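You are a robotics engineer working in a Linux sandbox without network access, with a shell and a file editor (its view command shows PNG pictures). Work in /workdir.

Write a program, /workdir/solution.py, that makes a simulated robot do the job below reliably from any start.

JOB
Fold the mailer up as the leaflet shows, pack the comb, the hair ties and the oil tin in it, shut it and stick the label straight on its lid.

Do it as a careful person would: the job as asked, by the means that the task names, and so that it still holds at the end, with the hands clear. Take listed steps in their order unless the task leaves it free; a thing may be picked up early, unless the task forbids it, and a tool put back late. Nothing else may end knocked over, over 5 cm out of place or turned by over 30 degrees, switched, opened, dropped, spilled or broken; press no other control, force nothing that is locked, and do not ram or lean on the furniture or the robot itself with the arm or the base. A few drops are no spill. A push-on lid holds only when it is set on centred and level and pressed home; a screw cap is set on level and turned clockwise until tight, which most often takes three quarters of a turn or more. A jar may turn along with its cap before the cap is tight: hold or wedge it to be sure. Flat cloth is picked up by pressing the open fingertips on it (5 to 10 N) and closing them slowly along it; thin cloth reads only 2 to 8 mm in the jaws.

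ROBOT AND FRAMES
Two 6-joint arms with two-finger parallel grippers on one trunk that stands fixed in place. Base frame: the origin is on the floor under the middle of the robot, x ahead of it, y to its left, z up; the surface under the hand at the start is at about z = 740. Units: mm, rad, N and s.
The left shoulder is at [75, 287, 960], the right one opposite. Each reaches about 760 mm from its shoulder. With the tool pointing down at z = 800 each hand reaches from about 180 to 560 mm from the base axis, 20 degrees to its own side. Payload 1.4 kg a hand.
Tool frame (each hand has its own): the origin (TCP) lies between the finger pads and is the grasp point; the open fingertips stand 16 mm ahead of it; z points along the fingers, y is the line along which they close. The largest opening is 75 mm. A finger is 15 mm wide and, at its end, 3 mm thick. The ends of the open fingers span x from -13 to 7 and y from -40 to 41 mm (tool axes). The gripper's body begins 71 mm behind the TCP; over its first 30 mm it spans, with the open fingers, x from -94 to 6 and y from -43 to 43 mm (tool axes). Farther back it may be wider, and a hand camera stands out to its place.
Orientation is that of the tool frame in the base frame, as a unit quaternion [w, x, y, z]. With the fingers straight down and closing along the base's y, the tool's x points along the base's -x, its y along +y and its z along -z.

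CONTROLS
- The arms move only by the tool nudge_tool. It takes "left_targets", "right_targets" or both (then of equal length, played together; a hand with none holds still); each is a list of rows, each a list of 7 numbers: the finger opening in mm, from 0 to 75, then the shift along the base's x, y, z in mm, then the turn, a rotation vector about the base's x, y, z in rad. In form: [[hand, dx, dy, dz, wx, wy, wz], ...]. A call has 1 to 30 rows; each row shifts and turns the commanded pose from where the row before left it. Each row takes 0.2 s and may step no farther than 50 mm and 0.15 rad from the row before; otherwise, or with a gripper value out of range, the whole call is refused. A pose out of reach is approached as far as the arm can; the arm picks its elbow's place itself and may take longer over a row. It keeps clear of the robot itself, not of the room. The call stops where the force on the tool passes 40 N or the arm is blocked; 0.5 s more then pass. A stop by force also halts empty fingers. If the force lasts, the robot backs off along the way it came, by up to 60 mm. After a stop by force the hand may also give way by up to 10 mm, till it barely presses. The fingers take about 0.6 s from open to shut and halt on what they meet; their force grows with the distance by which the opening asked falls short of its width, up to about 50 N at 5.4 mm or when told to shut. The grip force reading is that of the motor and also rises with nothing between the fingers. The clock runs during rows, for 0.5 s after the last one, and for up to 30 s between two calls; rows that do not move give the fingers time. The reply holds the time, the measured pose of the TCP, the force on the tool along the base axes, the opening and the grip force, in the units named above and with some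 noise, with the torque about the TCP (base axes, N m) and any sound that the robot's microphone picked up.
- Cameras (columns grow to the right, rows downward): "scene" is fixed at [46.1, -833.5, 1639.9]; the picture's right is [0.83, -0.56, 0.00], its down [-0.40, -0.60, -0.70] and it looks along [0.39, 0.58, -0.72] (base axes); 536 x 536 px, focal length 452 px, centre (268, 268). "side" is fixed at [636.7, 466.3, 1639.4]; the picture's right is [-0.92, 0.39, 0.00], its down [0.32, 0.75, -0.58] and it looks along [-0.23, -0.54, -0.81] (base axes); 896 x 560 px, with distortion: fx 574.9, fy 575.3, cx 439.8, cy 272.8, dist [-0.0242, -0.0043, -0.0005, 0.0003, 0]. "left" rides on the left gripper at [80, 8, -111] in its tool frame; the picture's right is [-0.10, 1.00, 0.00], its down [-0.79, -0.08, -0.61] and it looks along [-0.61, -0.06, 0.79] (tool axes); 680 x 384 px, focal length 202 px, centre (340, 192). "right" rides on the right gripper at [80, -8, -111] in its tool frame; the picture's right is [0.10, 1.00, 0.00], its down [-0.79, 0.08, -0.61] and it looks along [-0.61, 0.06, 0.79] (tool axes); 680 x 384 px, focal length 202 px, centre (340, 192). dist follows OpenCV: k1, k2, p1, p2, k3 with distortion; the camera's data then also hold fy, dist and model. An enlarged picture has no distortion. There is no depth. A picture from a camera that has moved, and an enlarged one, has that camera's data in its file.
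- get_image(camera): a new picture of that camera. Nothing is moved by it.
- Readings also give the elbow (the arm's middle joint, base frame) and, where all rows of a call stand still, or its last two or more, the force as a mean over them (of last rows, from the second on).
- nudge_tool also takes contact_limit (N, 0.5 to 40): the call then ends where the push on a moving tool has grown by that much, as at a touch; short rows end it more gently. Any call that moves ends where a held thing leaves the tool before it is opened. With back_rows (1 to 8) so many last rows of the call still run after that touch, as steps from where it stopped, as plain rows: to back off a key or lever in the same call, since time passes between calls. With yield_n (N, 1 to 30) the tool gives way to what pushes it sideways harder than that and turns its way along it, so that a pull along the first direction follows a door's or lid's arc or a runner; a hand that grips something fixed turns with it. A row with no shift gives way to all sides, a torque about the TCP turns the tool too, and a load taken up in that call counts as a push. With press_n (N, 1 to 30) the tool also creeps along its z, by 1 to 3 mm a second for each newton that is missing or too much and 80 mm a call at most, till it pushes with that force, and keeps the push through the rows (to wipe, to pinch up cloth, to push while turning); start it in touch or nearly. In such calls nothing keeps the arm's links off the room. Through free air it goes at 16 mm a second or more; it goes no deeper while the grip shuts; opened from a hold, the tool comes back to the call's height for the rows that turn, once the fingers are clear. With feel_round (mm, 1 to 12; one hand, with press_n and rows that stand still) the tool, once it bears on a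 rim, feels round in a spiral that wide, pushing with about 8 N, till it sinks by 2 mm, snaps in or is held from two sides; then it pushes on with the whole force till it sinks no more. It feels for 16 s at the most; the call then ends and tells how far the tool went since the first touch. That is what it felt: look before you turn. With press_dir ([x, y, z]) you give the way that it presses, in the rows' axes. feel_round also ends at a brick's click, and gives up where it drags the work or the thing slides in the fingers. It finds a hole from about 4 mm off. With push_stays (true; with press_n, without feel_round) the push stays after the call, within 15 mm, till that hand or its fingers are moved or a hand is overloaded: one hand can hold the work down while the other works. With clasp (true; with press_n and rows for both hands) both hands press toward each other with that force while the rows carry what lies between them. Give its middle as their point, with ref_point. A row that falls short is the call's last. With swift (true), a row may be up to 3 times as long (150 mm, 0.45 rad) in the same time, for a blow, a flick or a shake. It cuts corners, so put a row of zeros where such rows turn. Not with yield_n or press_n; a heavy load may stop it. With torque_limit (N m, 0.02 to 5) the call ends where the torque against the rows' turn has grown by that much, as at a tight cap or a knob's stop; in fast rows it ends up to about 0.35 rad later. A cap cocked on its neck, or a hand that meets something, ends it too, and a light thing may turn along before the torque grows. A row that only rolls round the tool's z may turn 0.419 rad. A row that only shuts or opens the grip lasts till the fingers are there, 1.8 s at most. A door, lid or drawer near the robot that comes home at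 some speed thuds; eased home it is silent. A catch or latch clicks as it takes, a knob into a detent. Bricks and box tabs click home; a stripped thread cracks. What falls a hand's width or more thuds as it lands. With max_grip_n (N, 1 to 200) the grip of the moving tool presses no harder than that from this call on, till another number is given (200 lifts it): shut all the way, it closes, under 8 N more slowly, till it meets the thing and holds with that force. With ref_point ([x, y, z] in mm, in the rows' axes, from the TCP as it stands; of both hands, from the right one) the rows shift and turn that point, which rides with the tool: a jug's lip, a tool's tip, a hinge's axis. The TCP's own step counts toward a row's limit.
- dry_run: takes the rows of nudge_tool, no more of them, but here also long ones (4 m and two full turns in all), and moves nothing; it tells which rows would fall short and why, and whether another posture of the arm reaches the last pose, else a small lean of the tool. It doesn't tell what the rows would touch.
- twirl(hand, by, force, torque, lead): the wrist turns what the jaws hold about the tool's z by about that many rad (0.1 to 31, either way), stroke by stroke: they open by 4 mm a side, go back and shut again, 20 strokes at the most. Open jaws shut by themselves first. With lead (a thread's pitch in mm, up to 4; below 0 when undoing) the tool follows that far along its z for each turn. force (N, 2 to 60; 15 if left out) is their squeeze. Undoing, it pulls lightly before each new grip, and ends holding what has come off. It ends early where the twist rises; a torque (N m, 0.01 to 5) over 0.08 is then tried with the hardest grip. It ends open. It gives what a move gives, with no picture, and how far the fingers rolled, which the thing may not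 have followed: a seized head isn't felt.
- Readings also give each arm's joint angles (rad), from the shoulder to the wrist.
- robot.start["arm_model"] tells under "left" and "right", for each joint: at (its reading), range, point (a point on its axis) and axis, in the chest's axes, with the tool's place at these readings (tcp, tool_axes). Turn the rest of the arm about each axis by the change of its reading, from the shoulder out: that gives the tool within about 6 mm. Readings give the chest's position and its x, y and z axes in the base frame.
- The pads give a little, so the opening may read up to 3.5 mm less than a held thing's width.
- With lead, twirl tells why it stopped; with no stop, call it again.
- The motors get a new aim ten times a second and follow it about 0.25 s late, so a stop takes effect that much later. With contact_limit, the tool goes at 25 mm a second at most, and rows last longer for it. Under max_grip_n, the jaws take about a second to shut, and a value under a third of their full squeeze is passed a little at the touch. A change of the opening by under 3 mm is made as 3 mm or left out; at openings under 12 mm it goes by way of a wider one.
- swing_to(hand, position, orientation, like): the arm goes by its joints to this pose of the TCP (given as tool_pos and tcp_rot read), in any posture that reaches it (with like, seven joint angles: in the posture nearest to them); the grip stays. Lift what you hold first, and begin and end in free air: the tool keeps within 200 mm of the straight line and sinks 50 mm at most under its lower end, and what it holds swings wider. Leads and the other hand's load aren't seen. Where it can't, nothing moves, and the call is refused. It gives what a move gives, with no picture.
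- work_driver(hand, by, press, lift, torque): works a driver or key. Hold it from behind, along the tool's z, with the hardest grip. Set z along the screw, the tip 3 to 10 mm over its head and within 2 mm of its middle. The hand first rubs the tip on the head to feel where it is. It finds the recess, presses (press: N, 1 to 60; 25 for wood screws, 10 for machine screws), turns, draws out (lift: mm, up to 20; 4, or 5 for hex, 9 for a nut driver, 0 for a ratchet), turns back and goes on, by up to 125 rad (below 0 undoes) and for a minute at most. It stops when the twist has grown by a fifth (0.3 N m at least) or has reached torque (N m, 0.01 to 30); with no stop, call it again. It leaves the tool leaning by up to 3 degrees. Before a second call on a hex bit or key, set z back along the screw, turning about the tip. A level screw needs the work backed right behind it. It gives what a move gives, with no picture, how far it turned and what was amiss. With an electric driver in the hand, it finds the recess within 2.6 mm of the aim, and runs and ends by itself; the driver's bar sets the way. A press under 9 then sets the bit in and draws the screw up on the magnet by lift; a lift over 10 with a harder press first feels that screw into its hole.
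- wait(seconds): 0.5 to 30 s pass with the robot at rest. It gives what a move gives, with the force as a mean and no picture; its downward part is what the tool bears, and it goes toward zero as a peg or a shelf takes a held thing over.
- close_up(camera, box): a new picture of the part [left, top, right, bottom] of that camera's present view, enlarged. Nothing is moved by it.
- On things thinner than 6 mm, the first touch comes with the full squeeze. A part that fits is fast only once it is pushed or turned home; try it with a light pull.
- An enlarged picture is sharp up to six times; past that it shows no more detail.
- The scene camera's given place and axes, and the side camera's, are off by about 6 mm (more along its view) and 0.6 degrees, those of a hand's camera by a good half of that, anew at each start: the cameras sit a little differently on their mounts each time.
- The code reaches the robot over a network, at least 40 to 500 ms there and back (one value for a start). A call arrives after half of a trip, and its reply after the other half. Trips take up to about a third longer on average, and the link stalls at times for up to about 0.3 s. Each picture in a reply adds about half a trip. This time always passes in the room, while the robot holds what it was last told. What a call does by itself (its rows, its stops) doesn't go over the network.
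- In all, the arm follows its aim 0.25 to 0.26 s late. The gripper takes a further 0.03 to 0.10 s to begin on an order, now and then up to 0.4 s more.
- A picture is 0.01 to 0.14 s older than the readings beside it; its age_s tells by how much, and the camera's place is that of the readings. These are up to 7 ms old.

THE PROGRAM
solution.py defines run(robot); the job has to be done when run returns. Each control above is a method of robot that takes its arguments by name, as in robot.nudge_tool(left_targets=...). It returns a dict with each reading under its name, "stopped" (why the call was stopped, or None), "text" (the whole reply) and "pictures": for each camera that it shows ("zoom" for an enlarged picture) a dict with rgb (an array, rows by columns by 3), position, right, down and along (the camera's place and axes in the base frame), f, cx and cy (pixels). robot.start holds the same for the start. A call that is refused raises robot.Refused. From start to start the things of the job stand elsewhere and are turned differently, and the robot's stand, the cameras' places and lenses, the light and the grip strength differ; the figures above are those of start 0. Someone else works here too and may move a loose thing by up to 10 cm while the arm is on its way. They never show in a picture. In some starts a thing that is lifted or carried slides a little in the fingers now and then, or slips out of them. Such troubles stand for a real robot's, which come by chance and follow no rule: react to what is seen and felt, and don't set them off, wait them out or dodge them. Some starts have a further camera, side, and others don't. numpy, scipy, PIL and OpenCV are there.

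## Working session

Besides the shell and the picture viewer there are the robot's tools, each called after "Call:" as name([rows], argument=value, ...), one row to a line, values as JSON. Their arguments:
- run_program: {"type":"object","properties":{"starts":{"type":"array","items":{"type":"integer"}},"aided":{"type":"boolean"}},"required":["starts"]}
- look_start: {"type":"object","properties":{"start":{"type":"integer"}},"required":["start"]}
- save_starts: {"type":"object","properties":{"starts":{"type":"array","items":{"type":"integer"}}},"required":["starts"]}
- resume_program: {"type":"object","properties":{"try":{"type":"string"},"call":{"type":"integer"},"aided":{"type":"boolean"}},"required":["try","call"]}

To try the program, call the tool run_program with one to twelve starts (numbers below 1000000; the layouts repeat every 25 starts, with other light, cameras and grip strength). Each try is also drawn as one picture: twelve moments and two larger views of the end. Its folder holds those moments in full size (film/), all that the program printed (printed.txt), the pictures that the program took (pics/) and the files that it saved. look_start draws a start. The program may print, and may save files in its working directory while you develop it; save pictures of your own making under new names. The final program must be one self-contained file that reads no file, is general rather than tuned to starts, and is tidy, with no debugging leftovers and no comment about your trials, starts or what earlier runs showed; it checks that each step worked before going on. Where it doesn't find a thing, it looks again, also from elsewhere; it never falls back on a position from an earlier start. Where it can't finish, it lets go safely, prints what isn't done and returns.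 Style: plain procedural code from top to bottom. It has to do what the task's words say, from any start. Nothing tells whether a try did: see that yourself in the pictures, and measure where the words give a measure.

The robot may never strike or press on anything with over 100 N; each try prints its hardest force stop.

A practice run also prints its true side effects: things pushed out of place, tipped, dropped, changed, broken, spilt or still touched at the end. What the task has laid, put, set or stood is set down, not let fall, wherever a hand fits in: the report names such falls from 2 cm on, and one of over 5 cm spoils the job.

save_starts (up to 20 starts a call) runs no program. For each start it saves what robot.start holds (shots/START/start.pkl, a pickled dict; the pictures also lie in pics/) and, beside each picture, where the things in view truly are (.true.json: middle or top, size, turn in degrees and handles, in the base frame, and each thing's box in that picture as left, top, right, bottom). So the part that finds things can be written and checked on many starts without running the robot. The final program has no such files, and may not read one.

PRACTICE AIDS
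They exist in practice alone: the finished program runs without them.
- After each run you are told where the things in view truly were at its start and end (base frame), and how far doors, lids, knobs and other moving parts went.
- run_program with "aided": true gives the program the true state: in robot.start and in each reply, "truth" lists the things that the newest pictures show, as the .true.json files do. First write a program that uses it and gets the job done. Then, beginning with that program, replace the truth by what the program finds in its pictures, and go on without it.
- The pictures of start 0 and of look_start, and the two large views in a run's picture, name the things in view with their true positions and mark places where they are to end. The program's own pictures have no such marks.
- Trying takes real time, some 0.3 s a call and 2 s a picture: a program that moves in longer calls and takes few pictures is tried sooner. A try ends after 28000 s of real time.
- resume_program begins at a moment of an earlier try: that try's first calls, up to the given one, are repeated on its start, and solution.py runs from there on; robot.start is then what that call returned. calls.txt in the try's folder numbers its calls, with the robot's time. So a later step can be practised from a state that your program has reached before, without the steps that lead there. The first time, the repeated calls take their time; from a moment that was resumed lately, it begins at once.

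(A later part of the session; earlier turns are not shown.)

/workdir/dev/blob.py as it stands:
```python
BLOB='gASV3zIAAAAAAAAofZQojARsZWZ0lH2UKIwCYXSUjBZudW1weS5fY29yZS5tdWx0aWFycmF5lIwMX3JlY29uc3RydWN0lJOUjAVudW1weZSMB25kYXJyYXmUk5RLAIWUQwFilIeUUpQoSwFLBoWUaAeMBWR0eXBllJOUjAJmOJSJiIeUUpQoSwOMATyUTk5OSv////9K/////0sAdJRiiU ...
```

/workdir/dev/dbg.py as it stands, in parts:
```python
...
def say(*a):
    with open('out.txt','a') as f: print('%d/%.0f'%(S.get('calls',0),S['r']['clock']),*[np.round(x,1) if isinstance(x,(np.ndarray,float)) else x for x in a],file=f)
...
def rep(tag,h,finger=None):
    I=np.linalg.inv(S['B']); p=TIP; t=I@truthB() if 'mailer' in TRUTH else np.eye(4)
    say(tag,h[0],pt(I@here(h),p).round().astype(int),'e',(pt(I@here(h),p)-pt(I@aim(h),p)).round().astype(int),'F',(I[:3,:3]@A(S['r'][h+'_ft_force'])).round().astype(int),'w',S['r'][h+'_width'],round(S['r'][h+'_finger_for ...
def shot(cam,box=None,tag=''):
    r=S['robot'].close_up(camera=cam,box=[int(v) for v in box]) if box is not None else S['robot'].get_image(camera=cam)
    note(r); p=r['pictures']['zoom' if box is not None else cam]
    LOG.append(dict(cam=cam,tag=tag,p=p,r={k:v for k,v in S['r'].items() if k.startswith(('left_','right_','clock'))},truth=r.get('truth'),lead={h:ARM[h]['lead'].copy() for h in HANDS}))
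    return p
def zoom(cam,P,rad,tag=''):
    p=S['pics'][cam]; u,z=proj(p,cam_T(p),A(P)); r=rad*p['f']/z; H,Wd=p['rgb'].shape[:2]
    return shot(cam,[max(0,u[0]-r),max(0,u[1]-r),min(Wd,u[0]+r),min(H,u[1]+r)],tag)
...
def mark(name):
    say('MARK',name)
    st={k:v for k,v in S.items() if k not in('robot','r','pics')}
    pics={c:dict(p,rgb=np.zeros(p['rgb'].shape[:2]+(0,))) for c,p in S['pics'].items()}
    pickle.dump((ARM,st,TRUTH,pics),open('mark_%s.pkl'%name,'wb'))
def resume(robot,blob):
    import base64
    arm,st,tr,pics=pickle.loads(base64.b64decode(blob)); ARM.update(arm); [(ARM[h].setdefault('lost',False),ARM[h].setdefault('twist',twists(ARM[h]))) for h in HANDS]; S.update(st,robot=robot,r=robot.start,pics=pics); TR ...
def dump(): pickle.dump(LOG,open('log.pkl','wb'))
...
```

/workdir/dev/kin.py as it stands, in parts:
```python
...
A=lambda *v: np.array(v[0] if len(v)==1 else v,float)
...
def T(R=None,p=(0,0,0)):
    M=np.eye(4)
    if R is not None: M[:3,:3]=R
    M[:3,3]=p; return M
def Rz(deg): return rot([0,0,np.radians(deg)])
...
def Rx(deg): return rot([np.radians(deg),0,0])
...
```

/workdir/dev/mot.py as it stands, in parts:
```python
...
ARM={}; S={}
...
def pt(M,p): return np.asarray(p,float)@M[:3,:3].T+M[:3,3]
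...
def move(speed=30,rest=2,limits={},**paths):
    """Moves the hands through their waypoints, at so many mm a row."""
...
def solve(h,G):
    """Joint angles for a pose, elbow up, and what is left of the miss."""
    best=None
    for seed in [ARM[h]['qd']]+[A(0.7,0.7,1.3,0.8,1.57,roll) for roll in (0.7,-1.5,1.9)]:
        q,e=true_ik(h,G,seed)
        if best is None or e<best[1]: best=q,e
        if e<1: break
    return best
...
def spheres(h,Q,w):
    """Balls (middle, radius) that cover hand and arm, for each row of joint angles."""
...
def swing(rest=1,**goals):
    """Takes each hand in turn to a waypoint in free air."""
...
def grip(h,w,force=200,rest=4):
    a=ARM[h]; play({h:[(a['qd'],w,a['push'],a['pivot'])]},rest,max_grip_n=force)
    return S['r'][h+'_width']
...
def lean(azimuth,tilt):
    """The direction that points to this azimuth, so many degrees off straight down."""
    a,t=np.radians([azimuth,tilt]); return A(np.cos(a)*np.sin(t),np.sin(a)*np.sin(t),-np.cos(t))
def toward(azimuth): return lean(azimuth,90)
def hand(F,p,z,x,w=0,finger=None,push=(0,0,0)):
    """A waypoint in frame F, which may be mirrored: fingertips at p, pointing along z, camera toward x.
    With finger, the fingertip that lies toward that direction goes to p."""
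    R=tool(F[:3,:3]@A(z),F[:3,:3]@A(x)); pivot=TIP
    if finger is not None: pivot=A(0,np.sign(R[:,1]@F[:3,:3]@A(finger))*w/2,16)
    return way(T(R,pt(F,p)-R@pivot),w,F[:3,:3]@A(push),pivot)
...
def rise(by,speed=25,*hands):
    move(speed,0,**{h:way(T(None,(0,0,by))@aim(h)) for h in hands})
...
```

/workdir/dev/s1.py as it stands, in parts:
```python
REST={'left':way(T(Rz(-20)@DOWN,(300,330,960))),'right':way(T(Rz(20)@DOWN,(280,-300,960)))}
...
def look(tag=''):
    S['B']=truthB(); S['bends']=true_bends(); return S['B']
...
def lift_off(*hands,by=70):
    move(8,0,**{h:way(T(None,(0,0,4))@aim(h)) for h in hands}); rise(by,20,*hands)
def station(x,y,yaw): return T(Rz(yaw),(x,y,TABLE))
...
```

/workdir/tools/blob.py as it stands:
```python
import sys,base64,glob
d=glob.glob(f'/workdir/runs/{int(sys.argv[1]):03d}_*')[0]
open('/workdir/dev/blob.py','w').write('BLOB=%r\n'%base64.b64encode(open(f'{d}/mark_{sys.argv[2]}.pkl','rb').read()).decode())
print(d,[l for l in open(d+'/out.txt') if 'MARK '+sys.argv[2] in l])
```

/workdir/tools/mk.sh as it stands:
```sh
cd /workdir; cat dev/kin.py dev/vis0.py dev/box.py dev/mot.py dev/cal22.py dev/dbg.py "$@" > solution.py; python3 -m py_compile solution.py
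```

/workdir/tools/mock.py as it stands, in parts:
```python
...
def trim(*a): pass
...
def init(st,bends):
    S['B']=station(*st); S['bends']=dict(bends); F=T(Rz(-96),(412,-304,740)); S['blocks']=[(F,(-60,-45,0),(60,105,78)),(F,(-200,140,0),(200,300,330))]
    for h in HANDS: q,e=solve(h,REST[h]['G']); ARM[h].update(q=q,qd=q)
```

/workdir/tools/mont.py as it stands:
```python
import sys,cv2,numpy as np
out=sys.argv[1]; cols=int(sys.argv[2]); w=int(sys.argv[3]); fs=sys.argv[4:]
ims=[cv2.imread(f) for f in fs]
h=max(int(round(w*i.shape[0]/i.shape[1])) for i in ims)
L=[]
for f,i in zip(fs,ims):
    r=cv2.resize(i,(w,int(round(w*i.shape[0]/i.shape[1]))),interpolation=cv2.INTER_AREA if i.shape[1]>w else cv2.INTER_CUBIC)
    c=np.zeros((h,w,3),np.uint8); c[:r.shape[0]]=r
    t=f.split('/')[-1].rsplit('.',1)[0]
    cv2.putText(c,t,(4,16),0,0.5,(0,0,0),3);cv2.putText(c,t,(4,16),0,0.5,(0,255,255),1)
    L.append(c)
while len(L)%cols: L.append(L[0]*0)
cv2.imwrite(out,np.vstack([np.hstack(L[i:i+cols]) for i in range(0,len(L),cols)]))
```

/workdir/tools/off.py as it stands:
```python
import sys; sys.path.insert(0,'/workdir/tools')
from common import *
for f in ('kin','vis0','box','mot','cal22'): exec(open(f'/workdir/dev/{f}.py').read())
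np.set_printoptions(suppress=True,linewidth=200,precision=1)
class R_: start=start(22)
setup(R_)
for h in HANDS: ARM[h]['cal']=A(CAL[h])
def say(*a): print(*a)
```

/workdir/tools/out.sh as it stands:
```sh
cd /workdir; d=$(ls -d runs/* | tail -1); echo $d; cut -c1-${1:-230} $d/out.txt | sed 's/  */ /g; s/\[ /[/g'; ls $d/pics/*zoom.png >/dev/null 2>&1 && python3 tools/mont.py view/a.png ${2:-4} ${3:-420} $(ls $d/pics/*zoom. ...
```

View /workdir/runs/064_start22/film.png

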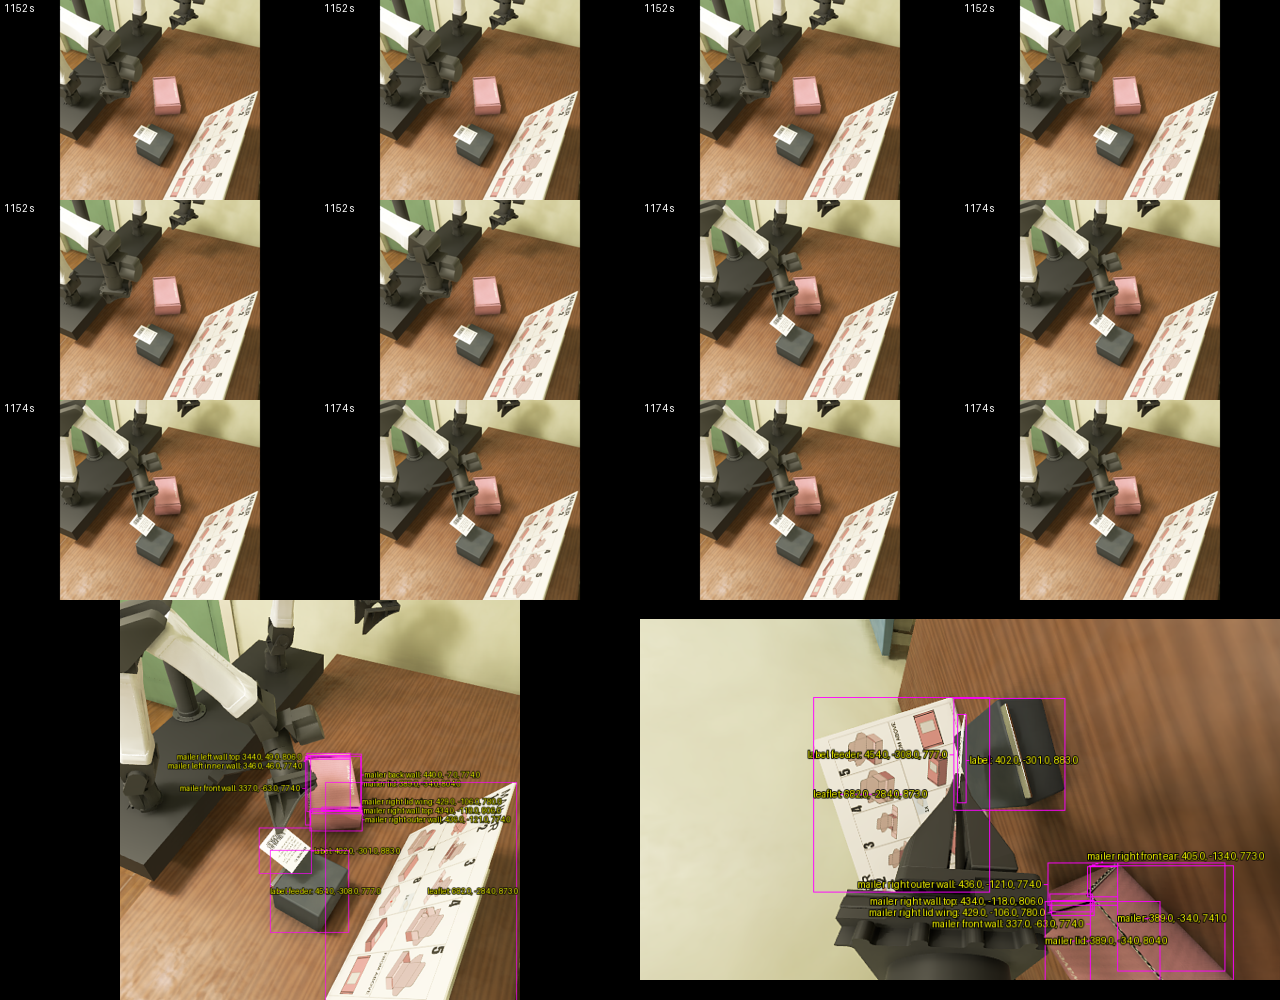

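```bash
cd /workdir/tools; cat > t22.py <<'E'
from mock import *
import mock
mock.say=lambda *a:0
init((389,-34,-62),{'front':89,'back':90,'lid':90,'flap':90,**{(n,s):90 for s in (1,-1) for n in ('back ear','front ear','outer','top','inner','wing')}})
for st in ((389,-34,-62),(400,-20,-75),(400,-20,-45)):
  B=station(*st); S['B']=B
  for tilt in (25,35):
    for cam in (-1,1):
        out=''
        for az in range(0,181,15):
            Lf=B@T(None,(20,40,66))@T(Rx(-tilt))@T(None,(0,-40,0))
            g=hand(Lf,(-18*np.cos(np.radians(az)),-24,0),toward(az),toward(az+90*cam),0)
            h='right'; q,e=solve(h,g['G']); a=ARM[h]; C,r=spheres(h,q[None],0)
            pl=(np.hypot(np.maximum(C[...,0]-157,0),np.maximum(C[...,2]-845,0))-r).min()
            L=pt(np.linalg.inv(B),C[0]); d=(np.linalg.norm(L-np.clip(L,(-100,-61,-99),(100,61,66)),axis=-1)-r)
            out+=' %3d:%3d/%3d/%3d'%(az,np.degrees(np.minimum(q-a['lo'],a['hi']-q)).min(),pl,d.min()) if e<1 else ''
        print(st,tilt,cam,out)
E
python3 t22.py
```

```text
(389, -34, -62) 25 -1   30:  8/ 61/-26  45: 16/ 40/-21  60: 28/ 35/ -9  75: 30/ 41/  7  90: 20/ 52/ 12 105: 15/ 62/ 13 120: 15/ 69/ 13 135: 21/ 90/ 11 150:  1/135/  3
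(389, -34, -62) 25 1   60:  6/ 47/ 13  75: 16/ 63/ 13  90: 15/ 63/ 11 105: 19/ 71/  7 120: 28/ 86/  4 135: 26/108/ -7 150: 11/136/ -9
(389, -34, -62) 35 -1   30:  8/ 72/-24  45: 22/ 62/ -8  60: 34/ 66/  7  75: 37/ 78/ 22  90: 26/ 92/ 25 105: 21/108/ 25 120: 21/117/ 25 135: 20/131/ 25
(389, -34, -62) 35 1   60:  3/ 87/ 25  75: 16/ 84/ 25  90: 21/ 89/ 25 105: 25/101/ 22 120: 34/116/ 15 135: 28/135/  9 150: 15/159/  2 165:  2/186/ -3
(400, -20, -75) 25 -1   45: 17/ 73/-21  60: 21/ 55/ -9  75: 33/ 50/  7  90: 32/ 53/ 12 105: 22/ 61/ 13 120: 13/ 59/ 13 135:  9/ 61/ 11 150: 13/ 78/  3 165:  9/114/ -6
(400, -20, -75) 25 1   75:  2/ 58/ 13  90: 13/ 67/ 11 105: 15/ 64/  7 120: 14/ 75/  4 135: 20/ 92/ -7 150: 23/113/ -9 165:  7/140/ -7
(400, -20, -75) 35 -1   45: 17/ 93/ -8  60: 29/ 86/  6  75: 40/ 88/ 22  90: 38/ 94/ 25 105: 27/103/ 25 120: 22/111/ 25 135: 22/110/ 25 150: 27/121/ 19 165: 10/150/  9
(400, -20, -75) 35 1   90: 10/101/ 25 105: 17/104/ 22 120: 23/111/ 15 135: 27/122/  9 150: 23/138/  2 165:  8/159/ -3
(400, -20, -45) 25 -1   15:  3/ 66/-28  30: 12/ 42/-26  45: 27/ 34/-21  60: 33/ 41/ -9  75: 24/ 56/  6  90: 20/ 67/ 11 105: 21/ 87/ 12 120: 12/121/ 12
(400, -20, -45) 25 1   45: 18/ 50/ 11  60: 20/ 64/ 13  75: 20/ 71/ 13  90: 25/ 82/ 11 105: 35/102/  7 120: 29/129/  4 135: 16/161/ -8 150:  7/197/ -9
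(400, -20, -45) 35 -1   15:  4/ 70/-28  30: 16/ 52/-24  45: 30/ 54/ -8  60: 39/ 69/  7  75: 30/ 91/ 22  90: 27/116/ 25 105: 20/131/ 25 120:  9/149/ 25
(400, -20, -45) 35 1   45: 17/ 83/ 25  60: 26/ 82/ 25  75: 27/ 89/ 25  90: 32/105/ 25 105: 42/127/ 22 120: 34/153/ 15 135: 22/183/  9 150:  7/215/  1
```

```bash
cd /workdir; python3 tools/blob.py 64 L; cat > dev/e13.py <<'E'
def lab(tag):
    t=TRUTH['label']; B=look(); say(tag,pt(np.linalg.inv(B),pt(S['off'],t['centre'])),t['yaw']-TRUTH['mailer']['yaw'],t['tilt'],t['foot_top_z'],t['at'],S['r']['right_width'],S['r']['right_ft_force'],B[:2,3])
def steps():
    h='right'; o='left'; az=50; B=look(); L=B@T(None,(20,0,66)); tip=A(-12,-24,0); reach=(A(30,40,0)-tip)@toward(az)
    def f(a,up=0,w=0,back=0): return hand(L,tip+toward(az)*(reach*(1-np.cos(np.radians(a)))-back)+(0,0,reach*np.sin(np.radians(a))+up),lean(az,57),toward(az-90),w)
    def d(x,y,z,force=0,w=0): return hand(L,(x,y,z),lean(-40,25),toward(140),w,push=(0,0,-force))
    rise(30,15,h); move(15,1,right=f(35,50)); move(8,2,right=f(35,8)); trim(h); rep('hover',h); lab('hover')
    swing(left=hand(L,(-10,70,120),lean(-80,15),toward(120),75)); shot(o); zoom('scene',pt(L,(0,0,10)),80)
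    move(3,2,right=[f(a) for a in (35,28,20,12,6)]); rep('laid',h); lab('laid'); shot(o); zoom('scene',pt(L,(0,0,10)),80)
    swing(left=d(12,22,50)); move(8,1,left=d(12,22,8)); move(3,2,left=[d(12,22,2),d(12,22,1,8)]); rep('pressed',o); lab('pressed'); mark('M')
    grip(h,7,200,2); lab('open'); zoom('scene',pt(L,(0,0,10)),80)
    move(4,2,right=f(6,6,7,30)); lab('out'); zoom('scene',pt(L,(0,0,10)),80)
    move(10,1,right=f(6,50,7,70)); lab('away'); lift_off(o); lab('free'); zoom('scene',pt(L,(0,0,10)),80); mark('N')
def run(robot):
    resume(robot,BLOB); S['late']=1; steps(); dump()
E
tools/mk.sh dev/blob.py dev/s1.py dev/s2.py dev/e13.py
```

```text
/workdir/runs/064_start22 ['445/1173 MARK L\n']
```

Call:
resume_program(try="064_start22", call=445, aided=true)

```text
start 22: the program ran to its end; ended at 1186 s after 6 calls; force stops 0; side effects: kit label is still touched; picture: runs/065_start22/film.png
truly, at the start (base frame, mm): mailer middle [313.0, -4.0, 741.0], turned -68.0 degrees; comb middle [619.0, 320.0, 748.0], turned 14.0 degrees; mailer inside top [317.0, -2.0, 743.0], turned -68.0 degrees; hair ties middle [435.0, 397.0, 748.0], turned 43.0 degrees; oil tin middle [360.0, 240.0, 749.0], turned -49.0 degrees; label middle [412.0, -304.0, 815.0], turned -96.0 degrees; mailer front wall middle [228.0, -37.0, 741.0], turned to 0.0 degrees (shut 90.0, open 0.0); mailer left inner wall middle [239.0, 184.0, 741.0], turned to 0.0 degrees (shut 90.0, open 0.0); mailer left back ear middle [352.0, 142.0, 741.0], turned to 0.0 degrees (shut 90.0, open 0.0); mailer left wall top middle [252.0, 152.0, 741.0], turned to 0.0 degrees (shut 90.0, open 0.0); mailer right front ear middle [274.0, -149.0, 741.0], turned to -0.0 degrees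 (shut 90.0, open 0.0); mailer left outer wall middle [265.0, 118.0, 741.0], turned to -0.0 degrees (shut 90.0, open 0.0); mailer left front ear middle [185.0, 76.0, 741.0], turned to -0.0 degrees (shut 90.0, open 0.0); mailer right outer wall middle [362.0, -125.0, 741.0], turned to -0.0 degrees (shut 90.0, open 0.0); mailer left lid wing middle [442.0, 167.0, 741.0], turned to 0.0 degrees (shut 90.0, open 0.0); mailer back wall middle [399.0, 30.0, 741.0], turned to -0.0 degrees (shut 90.0, open 0.0)
truly, at the end (base frame, mm): label middle [407.0, -55.0, 840.0], turned -71.0 degrees; mailer lid middle [389.0, -34.0, 804.0], turned to 91.1 degrees (shut 90.0, open 0.0); mailer tuck flap middle [339.0, -61.0, 773.0], turned to 88.5 degrees (shut 90.0, open 0.0); mailer front wall middle [337.0, -63.0, 774.0], turned to 89.2 degrees (shut 90.0, open 0.0); mailer right wall top middle [434.0, -118.0, 806.0], turned to 94.1 degrees (shut 90.0, open 0.0); mailer right lid wing middle [429.0, -106.0, 780.0], turned to 101.0 degrees (shut 90.0, open 0.0); mailer left wall top middle [344.0, 49.0, 806.0], turned to 92.2 degrees (shut 90.0, open 0.0); mailer back wall middle [440.0, -7.0, 774.0], turned to 91.2 degrees (shut 90.0, open 0.0); mailer right inner wall middle [433.0, -115.0, 774.0], turned to 85.2 degrees (shut 90.0, open 0.0); mailer right outer wall middle [436.0, -121.0, 774.0], turned to 89.6 degrees (shut 90.0, open 0.0); mailer left inner wall middle [346.0, 46.0, 774.0], turned to 87.1 degrees (shut 90.0, open 0.0); mailer left outer wall middle [342.0, 52.0, 774.0], turned to 89.6 degrees (shut 90.0, open 0.0); label feeder middle [454.0, -308.0, 777.0], turned -96.0 degrees; leaflet middle [682.0, -284.0, 873.0], turned -95.0 degrees
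truly, parts that move: mailer front wall turns from 90 (shut) to 0 (open) degrees: 0 at the start, 0 to 89.2 on the way, 89.2 at the end; mailer left inner wall turns from 90 (shut) to 0 (open) degrees: 0 at the start, 0 to 87.1 on the way, 87.1 at the end; mailer left back ear turns from 90 (shut) to 0 (open) degrees: 0 at the start, 0 to 0 on the way, 0 at the end; mailer left wall top turns from 90 (shut) to 0 (open) degrees: 0 at the start, 0 to 92.2 on the way, 92.2 at the end; mailer right front ear turns from 90 (shut) to 0 (open) degrees: -0 at the start, -0 to 89.5 on the way, 89.5 at the end; mailer left outer wall turns from 90 (shut) to 0 (open) degrees: -0 at the start, -0 to 89.6 on the way, 89.6 at the end; mailer left front ear turns from 90 (shut) to 0 (open) degrees: -0 at the start, -0 to -0 on the way, -0 at the end; mailer right outer wall turns from 90 (shut) to 0 (open) degrees: -0 at the start, -0 to 89.6 on the way, 89.6 at the end
```

```bash
cd /workdir; tools/out.sh 260 3 500 5; d=$(ls -d runs/* | tail -1); python3 tools/mont.py view/a.png 3 500 $(ls $d/pics/*zoom.png | tail -5) $(ls $d/pics/*left.png | tail -2|head -1)
```

```text
runs/065_start22
451/1185 hover r [17 -14 118] e [0 0 0] F [-1 1 -2] w 0.2 57 o [-2 1 0] B [0 0 0] bw=91 fw=89 lid=91 rlw=101 tf=88
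451/1185 hover [27. 6. 100.] -9.0 37 [811.0, 870.0] 451 0.2 [0.1, 1.0, -1.8] [396.4 -25.4]
451/1185 IK short left 93.2 [465.7 2.4 941.5] [37.8 55.1 31.9 78.1 74.9 -86.9]ls: cannot access 'runs/065_start22/pics/*zoom.png': No such file or directory
ls: cannot access 'runs/065_start22/pics/*left.png': No such file or directory
Traceback (most recent call last):
  File "/workdir/tools/mont.py", line 4, in <module>
    h=max(int(round(w*i.shape[0]/i.shape[1])) for i in ims)
ValueError: max() iterable argument is empty
```

View /workdir/view/a.png

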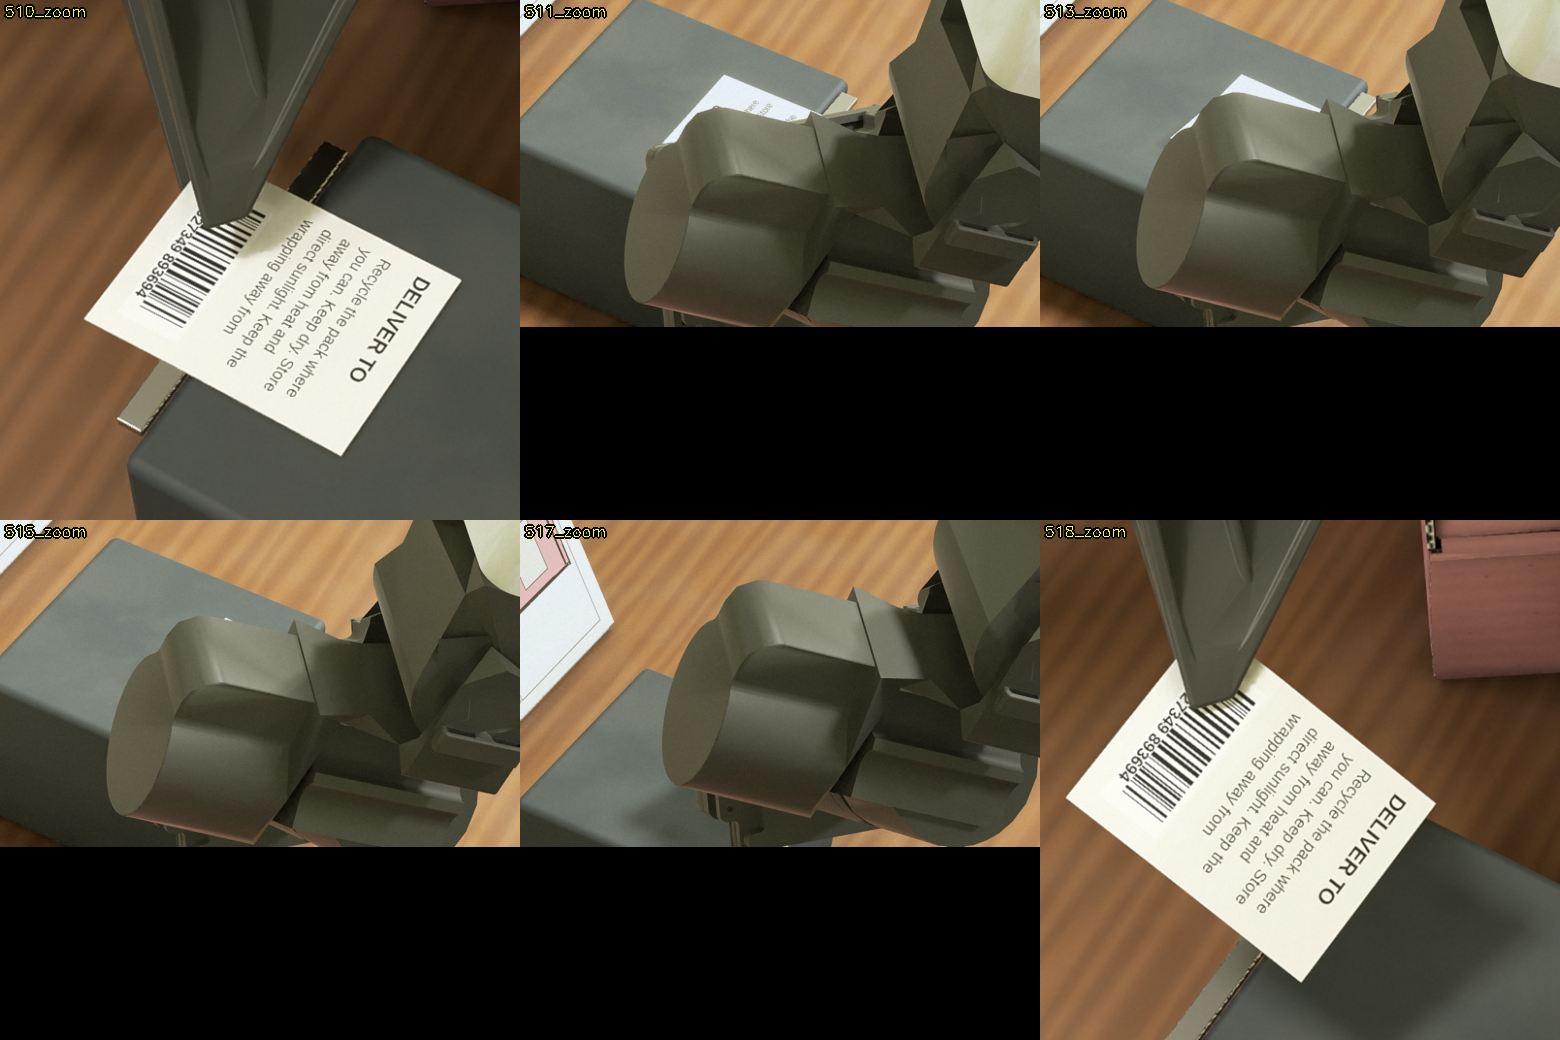

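```bash
cd /workdir; sed -i 's/swing(left=hand(L,(-10,70,120),lean(-80,15),toward(120),75))/swing(left=hand(L,(-20,10,130),lean(10,15),toward(170),75)); rep("view",o)/; s/lean(-40,25),toward(140)/lean(-15,30),toward(150)/' dev/e13.py; sed -i 's/^cd \/workdir; d=/rm -f \/workdir\/view\/a.png; cd \/workdir; d=/' tools/out.sh; cd tools; cat > t14.py <<'E'
from mock import *
import mock
mock.shot=mock.zoom=lambda *a:0
init((396,-25,-62),{'front':89,'back':90,'lid':90,'flap':90,**{(n,s):90 for s in (1,-1) for n in ('back ear','front ear','outer','top','inner','wing')}})
S['r']['text']=''
q,e=solve('right',hand(station(412,-304,-96),(-12,-24,165),lean(50,57),toward(-40))['G']); ARM['right'].update(q=q,qd=q,w=0)
exec(open('/workdir/dev/s2.py').read()+open('/workdir/dev/e13.py').read(),mock.__dict__); mock.lab=lambda *a:0; mock.steps()
E
python3 t14.py; cd ..; tools/mk.sh dev/blob.py dev/s1.py dev/s2.py dev/e13.py
```

```text
hover        r [ 58.  31. 112.  14. 142. -30.] j(33, 'r', 5) plat 111 arm 151 link 77 body/lid
view         l [ 46.  41.  55.  69.  87. -30.] j(17, 'l', 4) plat 160 arm 4 link 126 motor/block
laid         r [ 60.  38. 114.   8. 143. -27.] j(35, 'r', 5) plat 72 arm 6 link 34 body/('top', -1)
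pressed      l [ 42.  41.  87.  26.  72. -52.] j(19, 'l', 4) plat 214 arm 15 link 51 cam/lid
```

```bash
cd /workdir; sed -i 's/hand(L,(-20,10,130),lean(10,15),toward(170),75)/hand(L,(-30,45,130),lean(-5,22),toward(160),75)/' dev/e13.py; (cd tools; python3 t14.py);  tools/mk.sh dev/blob.py dev/s1.py dev/s2.py dev/e13.py
```

```text
hover        r [ 58.  31. 112.  14. 142. -30.] j(33, 'r', 5) plat 111 arm 151 link 77 body/lid
view         l [ 39.  34.  67.  59.  79. -45.] j(17, 'l', 4) plat 179 arm 20 link 136 motor/block
laid         r [ 60.  38. 114.   8. 143. -27.] j(35, 'r', 5) plat 72 arm 21 link 34 body/('top', -1)
pressed      l [ 42.  41.  87.  26.  72. -52.] j(31, 'l', 4) plat 214 arm 15 link 51 cam/lid
```

Call:
resume_program(try="064_start22", call=445, aided=true)

```text
start 22: the program ran to its end; ended at 1215 s after 23 calls; force stops 0; side effects: none; picture: runs/066_start22/film.png
truly, at the start (base frame, mm): mailer middle [313.0, -4.0, 741.0], turned -68.0 degrees; comb middle [619.0, 320.0, 748.0], turned 14.0 degrees; mailer inside top [317.0, -2.0, 743.0], turned -68.0 degrees; hair ties middle [435.0, 397.0, 748.0], turned 43.0 degrees; oil tin middle [360.0, 240.0, 749.0], turned -49.0 degrees; label middle [412.0, -304.0, 815.0], turned -96.0 degrees; mailer front wall middle [228.0, -37.0, 741.0], turned to 0.0 degrees (shut 90.0, open 0.0); mailer left inner wall middle [239.0, 184.0, 741.0], turned to 0.0 degrees (shut 90.0, open 0.0); mailer left back ear middle [352.0, 142.0, 741.0], turned to 0.0 degrees (shut 90.0, open 0.0); mailer left wall top middle [252.0, 152.0, 741.0], turned to 0.0 degrees (shut 90.0, open 0.0); mailer right front ear middle [274.0, -149.0, 741.0], turned to -0.0 degrees (shut 90.0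, open 0.0); mailer left outer wall middle [265.0, 118.0, 741.0], turned to -0.0 degrees (shut 90.0, open 0.0); mailer left front ear middle [185.0, 76.0, 741.0], turned to -0.0 degrees (shut 90.0, open 0.0); mailer right outer wall middle [362.0, -125.0, 741.0], turned to -0.0 degrees (shut 90.0, open 0.0); mailer left lid wing middle [442.0, 167.0, 741.0], turned to 0.0 degrees (shut 90.0, open 0.0); mailer back wall middle [399.0, 30.0, 741.0], turned to -0.0 degrees (shut 90.0, open 0.0)
truly, at the end (base frame, mm): mailer middle [388.0, -36.0, 741.0], turned -58.0 degrees; label middle [398.0, -54.0, 807.0], turned -65.0 degrees; mailer lid middle [388.0, -35.0, 804.0], turned to 91.2 degrees (shut 90.0, open 0.0); mailer front wall middle [337.0, -67.0, 774.0], turned to 89.3 degrees (shut 90.0, open 0.0); mailer left wall top middle [337.0, 45.0, 806.0], turned to 92.2 degrees (shut 90.0, open 0.0); mailer tuck flap middle [340.0, -65.0, 773.0], turned to 88.4 degrees (shut 90.0, open 0.0); mailer left front ear middle [309.0, 28.0, 773.0], turned to 89.5 degrees (shut 90.0, open 0.0); mailer right wall top middle [438.0, -116.0, 806.0], turned to 94.1 degrees (shut 90.0, open 0.0); mailer left lid wing middle [345.0, 35.0, 781.0], turned to 101.2 degrees (shut 90.0, open 0.0); mailer back wall middle [437.0, -5.0, 774.0], turned to 91.1 degrees (shut 90.0, open 0.0); mailer left inner wall middle [339.0, 42.0, 774.0], turned to 87.2 degrees (shut 90.0, open 0.0); mailer right lid wing middle [432.0, -105.0, 780.0], turned to 101.0 degrees (shut 90.0, open 0.0); mailer left outer wall middle [336.0, 48.0, 774.0], turned to 89.6 degrees (shut 90.0, open 0.0); mailer right inner wall middle [436.0, -113.0, 774.0], turned to 85.3 degrees (shut 90.0, open 0.0);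 mailer right outer wall middle [440.0, -119.0, 774.0], turned to 89.6 degrees (shut 90.0, open 0.0); mailer right front ear middle [410.0, -134.0, 773.0], turned to 89.5 degrees (shut 90.0, open 0.0)
truly, parts that move: mailer front wall turns from 90 (shut) to 0 (open) degrees: 0 at the start, 0 to 89.3 on the way, 89.3 at the end; mailer left inner wall turns from 90 (shut) to 0 (open) degrees: 0 at the start, 0 to 87.2 on the way, 87.2 at the end; mailer left back ear turns from 90 (shut) to 0 (open) degrees: 0 at the start, 0 to 0 on the way, 0 at the end; mailer left wall top turns from 90 (shut) to 0 (open) degrees: 0 at the start, 0 to 92.2 on the way, 92.2 at the end; mailer right front ear turns from 90 (shut) to 0 (open) degrees: -0 at the start, -0 to 89.5 on the way, 89.5 at the end; mailer left outer wall turns from 90 (shut) to 0 (open) degrees: -0 at the start, -0 to 89.6 on the way, 89.6 at the end; mailer left front ear turns from 90 (shut) to 0 (open) degrees: -0 at the start, -0 to 89.5 on the way, 89.5 at the end; mailer right outer wall turns from 90 (shut) to 0 (open) degrees: -0 at the start, -0 to 89.6 on the way, 89.6 at the end
```

```bash
cd /workdir; tools/out.sh 260 3 500 5; d=$(ls -d runs/* | tail -1); python3 tools/mont.py view/a.png 3 500 $(ls $d/pics/*zoom.png | tail -5) $(ls $d/pics/*left.png | tail -2|head -1)
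```

```text
runs/066_start22
451/1185 hover r [17 -14 118] e [0 0 0] F [-1 0 -1] w 0.2 57 o [-2 1 0] B [0 0 0] bw=91 fw=89 llw=101 lid=91 rlw=101
451/1185 hover [27. 6. 100.] -9.0 37 [811.0, 870.0] 451 0.2 [-0.4, 1.1, -1.2] [396.4 -25.4]
452/1192 view l [-9 42 194] e [1 -2 -2] F [-4 -2 -2] w 74.9 0 o [0 0 1] B [0 0 0] bw=91 fw=89 llw=101 lid=91 rlw=101
455/1197 laid r [7 -25 75] e [-1 -1 1] F [1 -1 3] w 0.2 58 o [1 -2 -2] B [0 0 0] bw=91 fw=89 llw=101 lid=91 rlw=101 tf=88
455/1197 laid [24.2 0.7 76. ] -6.0 12 [805.0, 827.0] 455 0.2 [-0.2, -0.7, 3.4] [396.4 -25.4]
460/1205 pressed l [31 21 68] e [-1 -1 1] F [-1 0 14] w 0.0 44 o [0 -2 -2] B [0 -1 4] bw=91 fw=89 llw=101 lid=91 rlw=101 tf=88
460/1205 pressed [23. 1. 75.] -7.0 6 [805.0, 825.0] 460 0.2 [0.3, 0.7, 2.1] [395.4 -26.4]
460/1205 MARK M
461/1206 open [22.5 0.1 73. ] -7.0 2 [805.0, 820.0] 461 6.5 [-0.5, -0.4, 1.7] [395.4 -26.4]
463/1209 out [20.6 -1.1 67. ] -7.0 2 [805.0, 809.0] 463 6.5 [0.2, 0.6, -0.5] [395.4 -27.4]
465/1212 away [20.6 -1.1 67. ] -7.0 2 [805.0, 809.0] 465 6.5 [1.2, -0.8, -1.0] [395.4 -27.4]
467/1214 free [20.6 -1.1 67. ] -7.0 2 [805.0, 809.0] 467 6.5 [0.2, 0.2, -1.2] [395.4 -27.4]
468/1214 MARK N
```

View /workdir/view/a.png

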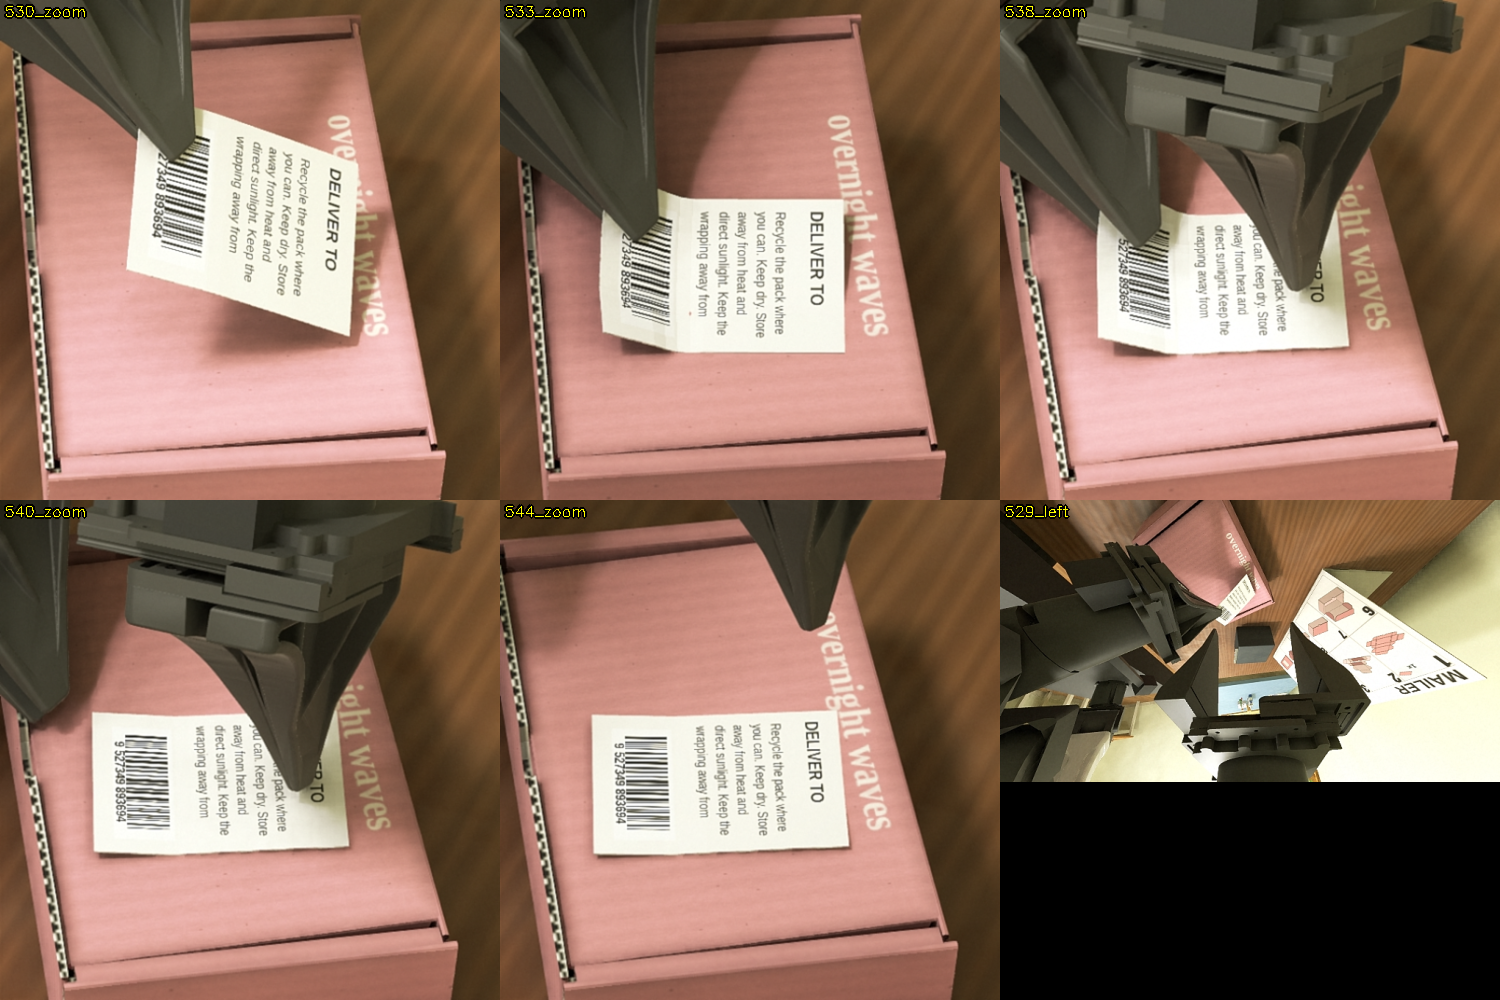

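```bash
cd /workdir; cat > dev/e13.py <<'E'
def lab(tag):
    t=TRUTH['label']; B=look(); say(tag,pt(np.linalg.inv(B),pt(S['off'],t['centre'])),t['yaw']-TRUTH['mailer']['yaw'],t['tilt'],t['foot_top_z'],t['at'],S['r']['right_width'],S['r']['right_ft_force'],B[:2,3],TRUTH['mailer']['yaw'])
def steps():
    h='right'; o='left'; az=50; B=look(); L=B@T(None,(20,0,66)); tip=A(-12,-24,0)
    def f(a,up=0,w=0,back=0,yaw=3.5,x=-3):
        F=L@T(Rz(yaw),(x,40,up))@T(Rx(-a))@T(None,(0,-64,0))@T(Rx(a-34))
        return hand(F,(-12,0,0)-toward(az)*back,toward(az),toward(az-90),w)
    def d(x,y,z,force=0,w=0): return hand(L,(x,y,z),lean(-15,20),toward(150),w,push=(0,0,-force))
    rise(30,15,h); move(15,1,right=f(34,60)); move(8,2,right=f(34,10)); trim(h); rep('hover',h); lab('hover')
    swing(left=hand(L,(-30,45,130),lean(-5,22),toward(160),75)); rep('view',o); shot(o); zoom('scene',pt(L,(0,0,10)),80)
    move(3,2,right=[f(a) for a in (34,28,24)]); rep('laid',h); lab('laid'); shot(o); zoom('scene',pt(L,(0,0,10)),80)
    move(1,3,right=f(24,x=3)); rep('shifted',h); lab('shifted'); move(1,3,right=f(24)); lab('back')
    swing(left=d(0,32,50)); move(8,1,left=d(0,32,8)); move(2,2,left=[d(0,32,2),d(0,32,1,3)]); rep('pressed',o); lab('pressed'); mark('M')
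    grip(h,12,200,2); lab('open'); zoom('scene',pt(L,(0,0,10)),80)
    move(4,2,right=f(24,0,12,30)); lab('out'); zoom('scene',pt(L,(0,0,10)),80)
    move(10,1,right=f(24,50,12,70)); lift_off(o); swing(right=REST['right']); lab('free'); zoom('scene',pt(L,(0,0,10)),80); mark('N')
    def d(y,z,force=0): return hand(look()@T(None,(20,0,66)),(0,y,z),lean(0,0),toward(-90),32,push=(0,0,-force))
    swing(left=REST['left']); swing(right=d(35,40))
    for y in range(35,-36,-10):
        move(5,1,right=[d(y,8),d(y,1),d(y,0,8)]); rep('dab',h); lab('dab'); move(5,0,right=d(y,8))
    lift_off(h); swing(**REST); lab('end'); zoom('scene',pt(L,(0,0,0)),80)
def run(robot):
    resume(robot,BLOB); S['late']=1; steps(); dump()
E
(cd tools; python3 t14.py);  tools/mk.sh dev/blob.py dev/s1.py dev/s2.py dev/e13.py
```

```text
hover        r [ 62.  38. 113.   8. 151. -49.] j(26, 'r', 5) plat 66 arm 140 link 43 body/('top', -1)
view         l [ 39.  34.  67.  59.  79. -45.] j(18, 'l', 4) plat 172 arm 42 link 136 motor/block
laid         r [ 63.  41. 114.   5. 152. -48.] j(26, 'r', 5) plat 51 arm 44 link 25 body/('top', -1)
shifted      r [ 62.  40. 115.   3. 151. -50.] j(26, 'r', 5) plat 51 arm 56 link 25 body/('top', -1)
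pressed      l [ 42.  46.  75.  42.  78. -52.] j(26, 'r', 5) plat 51 arm 19 link 25 body/('top', -1)
IK short right 3.953595792170661 [436. -26. 862.] [34. 65. 31. 86. 90.  9.]
dab          r [34. 65. 42. 77. 90.  9.] j(2, 'r', 4) plat 40 arm 14 link 25 body/('top', -1)
dab          r [34. 61. 49. 74. 90.  9.] j(9, 'r', 4) plat 198 arm 245 link 79 body/lid
dab          r [34. 57. 56. 70. 90.  9.] j(13, 'r', 4) plat 190 arm 245 link 78 body/lid
dab          r [34. 54. 61. 68. 90.  9.] j(16, 'r', 4) plat 182 arm 244 link 78 body/lid
dab          r [35. 52. 66. 65. 90.  9.] j(19, 'r', 4) plat 174 arm 244 link 78 body/lid
dab          r [35. 49. 71. 63. 90.  9.] j(21, 'r', 4) plat 166 arm 244 link 78 body/lid
dab          r [35. 47. 75. 61. 90. 10.] j(23, 'r', 4) plat 159 arm 245 link 78 body/lid
dab          r [35. 44. 79. 60. 90. 10.] j(25, 'r', 4) plat 151 arm 245 link 79 body/lid
```

Call:
resume_program(try="064_start22", call=445, aided=true)

```text
start 22: the program ran to its end; ended at 1267 s after 48 calls; force stops 0; side effects: none; picture: runs/067_start22/film.png
truly, at the start (base frame, mm): mailer middle [313.0, -4.0, 741.0], turned -68.0 degrees; comb middle [619.0, 320.0, 748.0], turned 14.0 degrees; mailer inside top [317.0, -2.0, 743.0], turned -68.0 degrees; hair ties middle [435.0, 397.0, 748.0], turned 43.0 degrees; oil tin middle [360.0, 240.0, 749.0], turned -49.0 degrees; label middle [412.0, -304.0, 815.0], turned -96.0 degrees; mailer front wall middle [228.0, -37.0, 741.0], turned to 0.0 degrees (shut 90.0, open 0.0); mailer left inner wall middle [239.0, 184.0, 741.0], turned to 0.0 degrees (shut 90.0, open 0.0); mailer left back ear middle [352.0, 142.0, 741.0], turned to 0.0 degrees (shut 90.0, open 0.0); mailer left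 wall top middle [252.0, 152.0, 741.0], turned to 0.0 degrees (shut 90.0, open 0.0); mailer right front ear middle [274.0, -149.0, 741.0], turned to -0.0 degrees (shut 90.0, open 0.0); mailer left outer wall middle [265.0, 118.0, 741.0], turned to -0.0 degrees (shut 90.0, open 0.0); mailer left front ear middle [185.0, 76.0, 741.0], turned to -0.0 degrees (shut 90.0, open 0.0); mailer right outer wall middle [362.0, -125.0, 741.0], turned to -0.0 degrees (shut 90.0, open 0.0); mailer left lid wing middle [442.0, 167.0, 741.0], turned to 0.0 degrees (shut 90.0, open 0.0); mailer back wall middle [399.0, 30.0, 741.0], turned to -0.0 degrees (shut 90.0, open 0.0)
truly, at the end (base frame, mm): mailer middle [389.0, -34.0, 741.0], turned -62.0 degrees; label middle [399.0, -52.0, 806.0], turned -65.0 degrees; label feeder middle [454.0, -308.0, 777.0], turned -96.0 degrees; mailer right front ear middle [405.0, -134.0, 773.0], turned to 89.5 degrees (shut 90.0, open 0.0); mailer right wall top middle [434.0, -118.0, 806.0], turned to 94.0 degrees (shut 90.0, open 0.0); mailer right outer wall middle [436.0, -121.0, 774.0], turned to 89.6 degrees (shut 90.0, open 0.0); mailer right lid wing middle [429.0, -106.0, 780.0], turned to 101.0 degrees (shut 90.0, open 0.0); mailer right inner wall middle [433.0, -115.0, 774.0], turned to 85.3 degrees (shut 90.0, open 0.0); mailer front wall middle [337.0, -63.0, 774.0], turned to 89.3 degrees (shut 90.0, open 0.0); mailer tuck flap middle [339.0, -61.0, 773.0], turned to 88.3 degrees (shut 90.0, open 0.0); mailer left wall top middle [344.0, 49.0, 806.0], turned to 92.2 degrees (shut 90.0, open 0.0); mailer left outer wall middle [342.0, 52.0, 774.0], turned to 89.6 degrees (shut 90.0, open 0.0); mailer lid middle [389.0, -34.0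, 804.0], turned to 91.3 degrees (shut 90.0, open 0.0); mailer left inner wall middle [346.0, 46.0, 774.0], turned to 87.2 degrees (shut 90.0, open 0.0); mailer left lid wing middle [351.0, 38.0, 781.0], turned to 101.2 degrees (shut 90.0, open 0.0); mailer left front ear middle [315.0, 34.0, 773.0], turned to 89.5 degrees (shut 90.0, open 0.0)
truly, parts that move: mailer front wall turns from 90 (shut) to 0 (open) degrees: 0 at the start, 0 to 89.3 on the way, 89.3 at the end; mailer left inner wall turns from 90 (shut) to 0 (open) degrees: 0 at the start, 0 to 87.2 on the way, 87.2 at the end; mailer left back ear turns from 90 (shut) to 0 (open) degrees: 0 at the start, 0 to 0 on the way, 0 at the end; mailer left wall top turns from 90 (shut) to 0 (open) degrees: 0 at the start, 0 to 92.2 on the way, 92.2 at the end; mailer right front ear turns from 90 (shut) to 0 (open) degrees: -0 at the start, -0 to 89.5 on the way, 89.5 at the end; mailer left outer wall turns from 90 (shut) to 0 (open) degrees: -0 at the start, -0 to 89.6 on the way, 89.6 at the end; mailer left front ear turns from 90 (shut) to 0 (open) degrees: -0 at the start, -0 to 89.5 on the way, 89.5 at the end; mailer right outer wall turns from 90 (shut) to 0 (open) degrees: -0 at the start, -0 to 89.6 on the way, 89.6 at the end
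```

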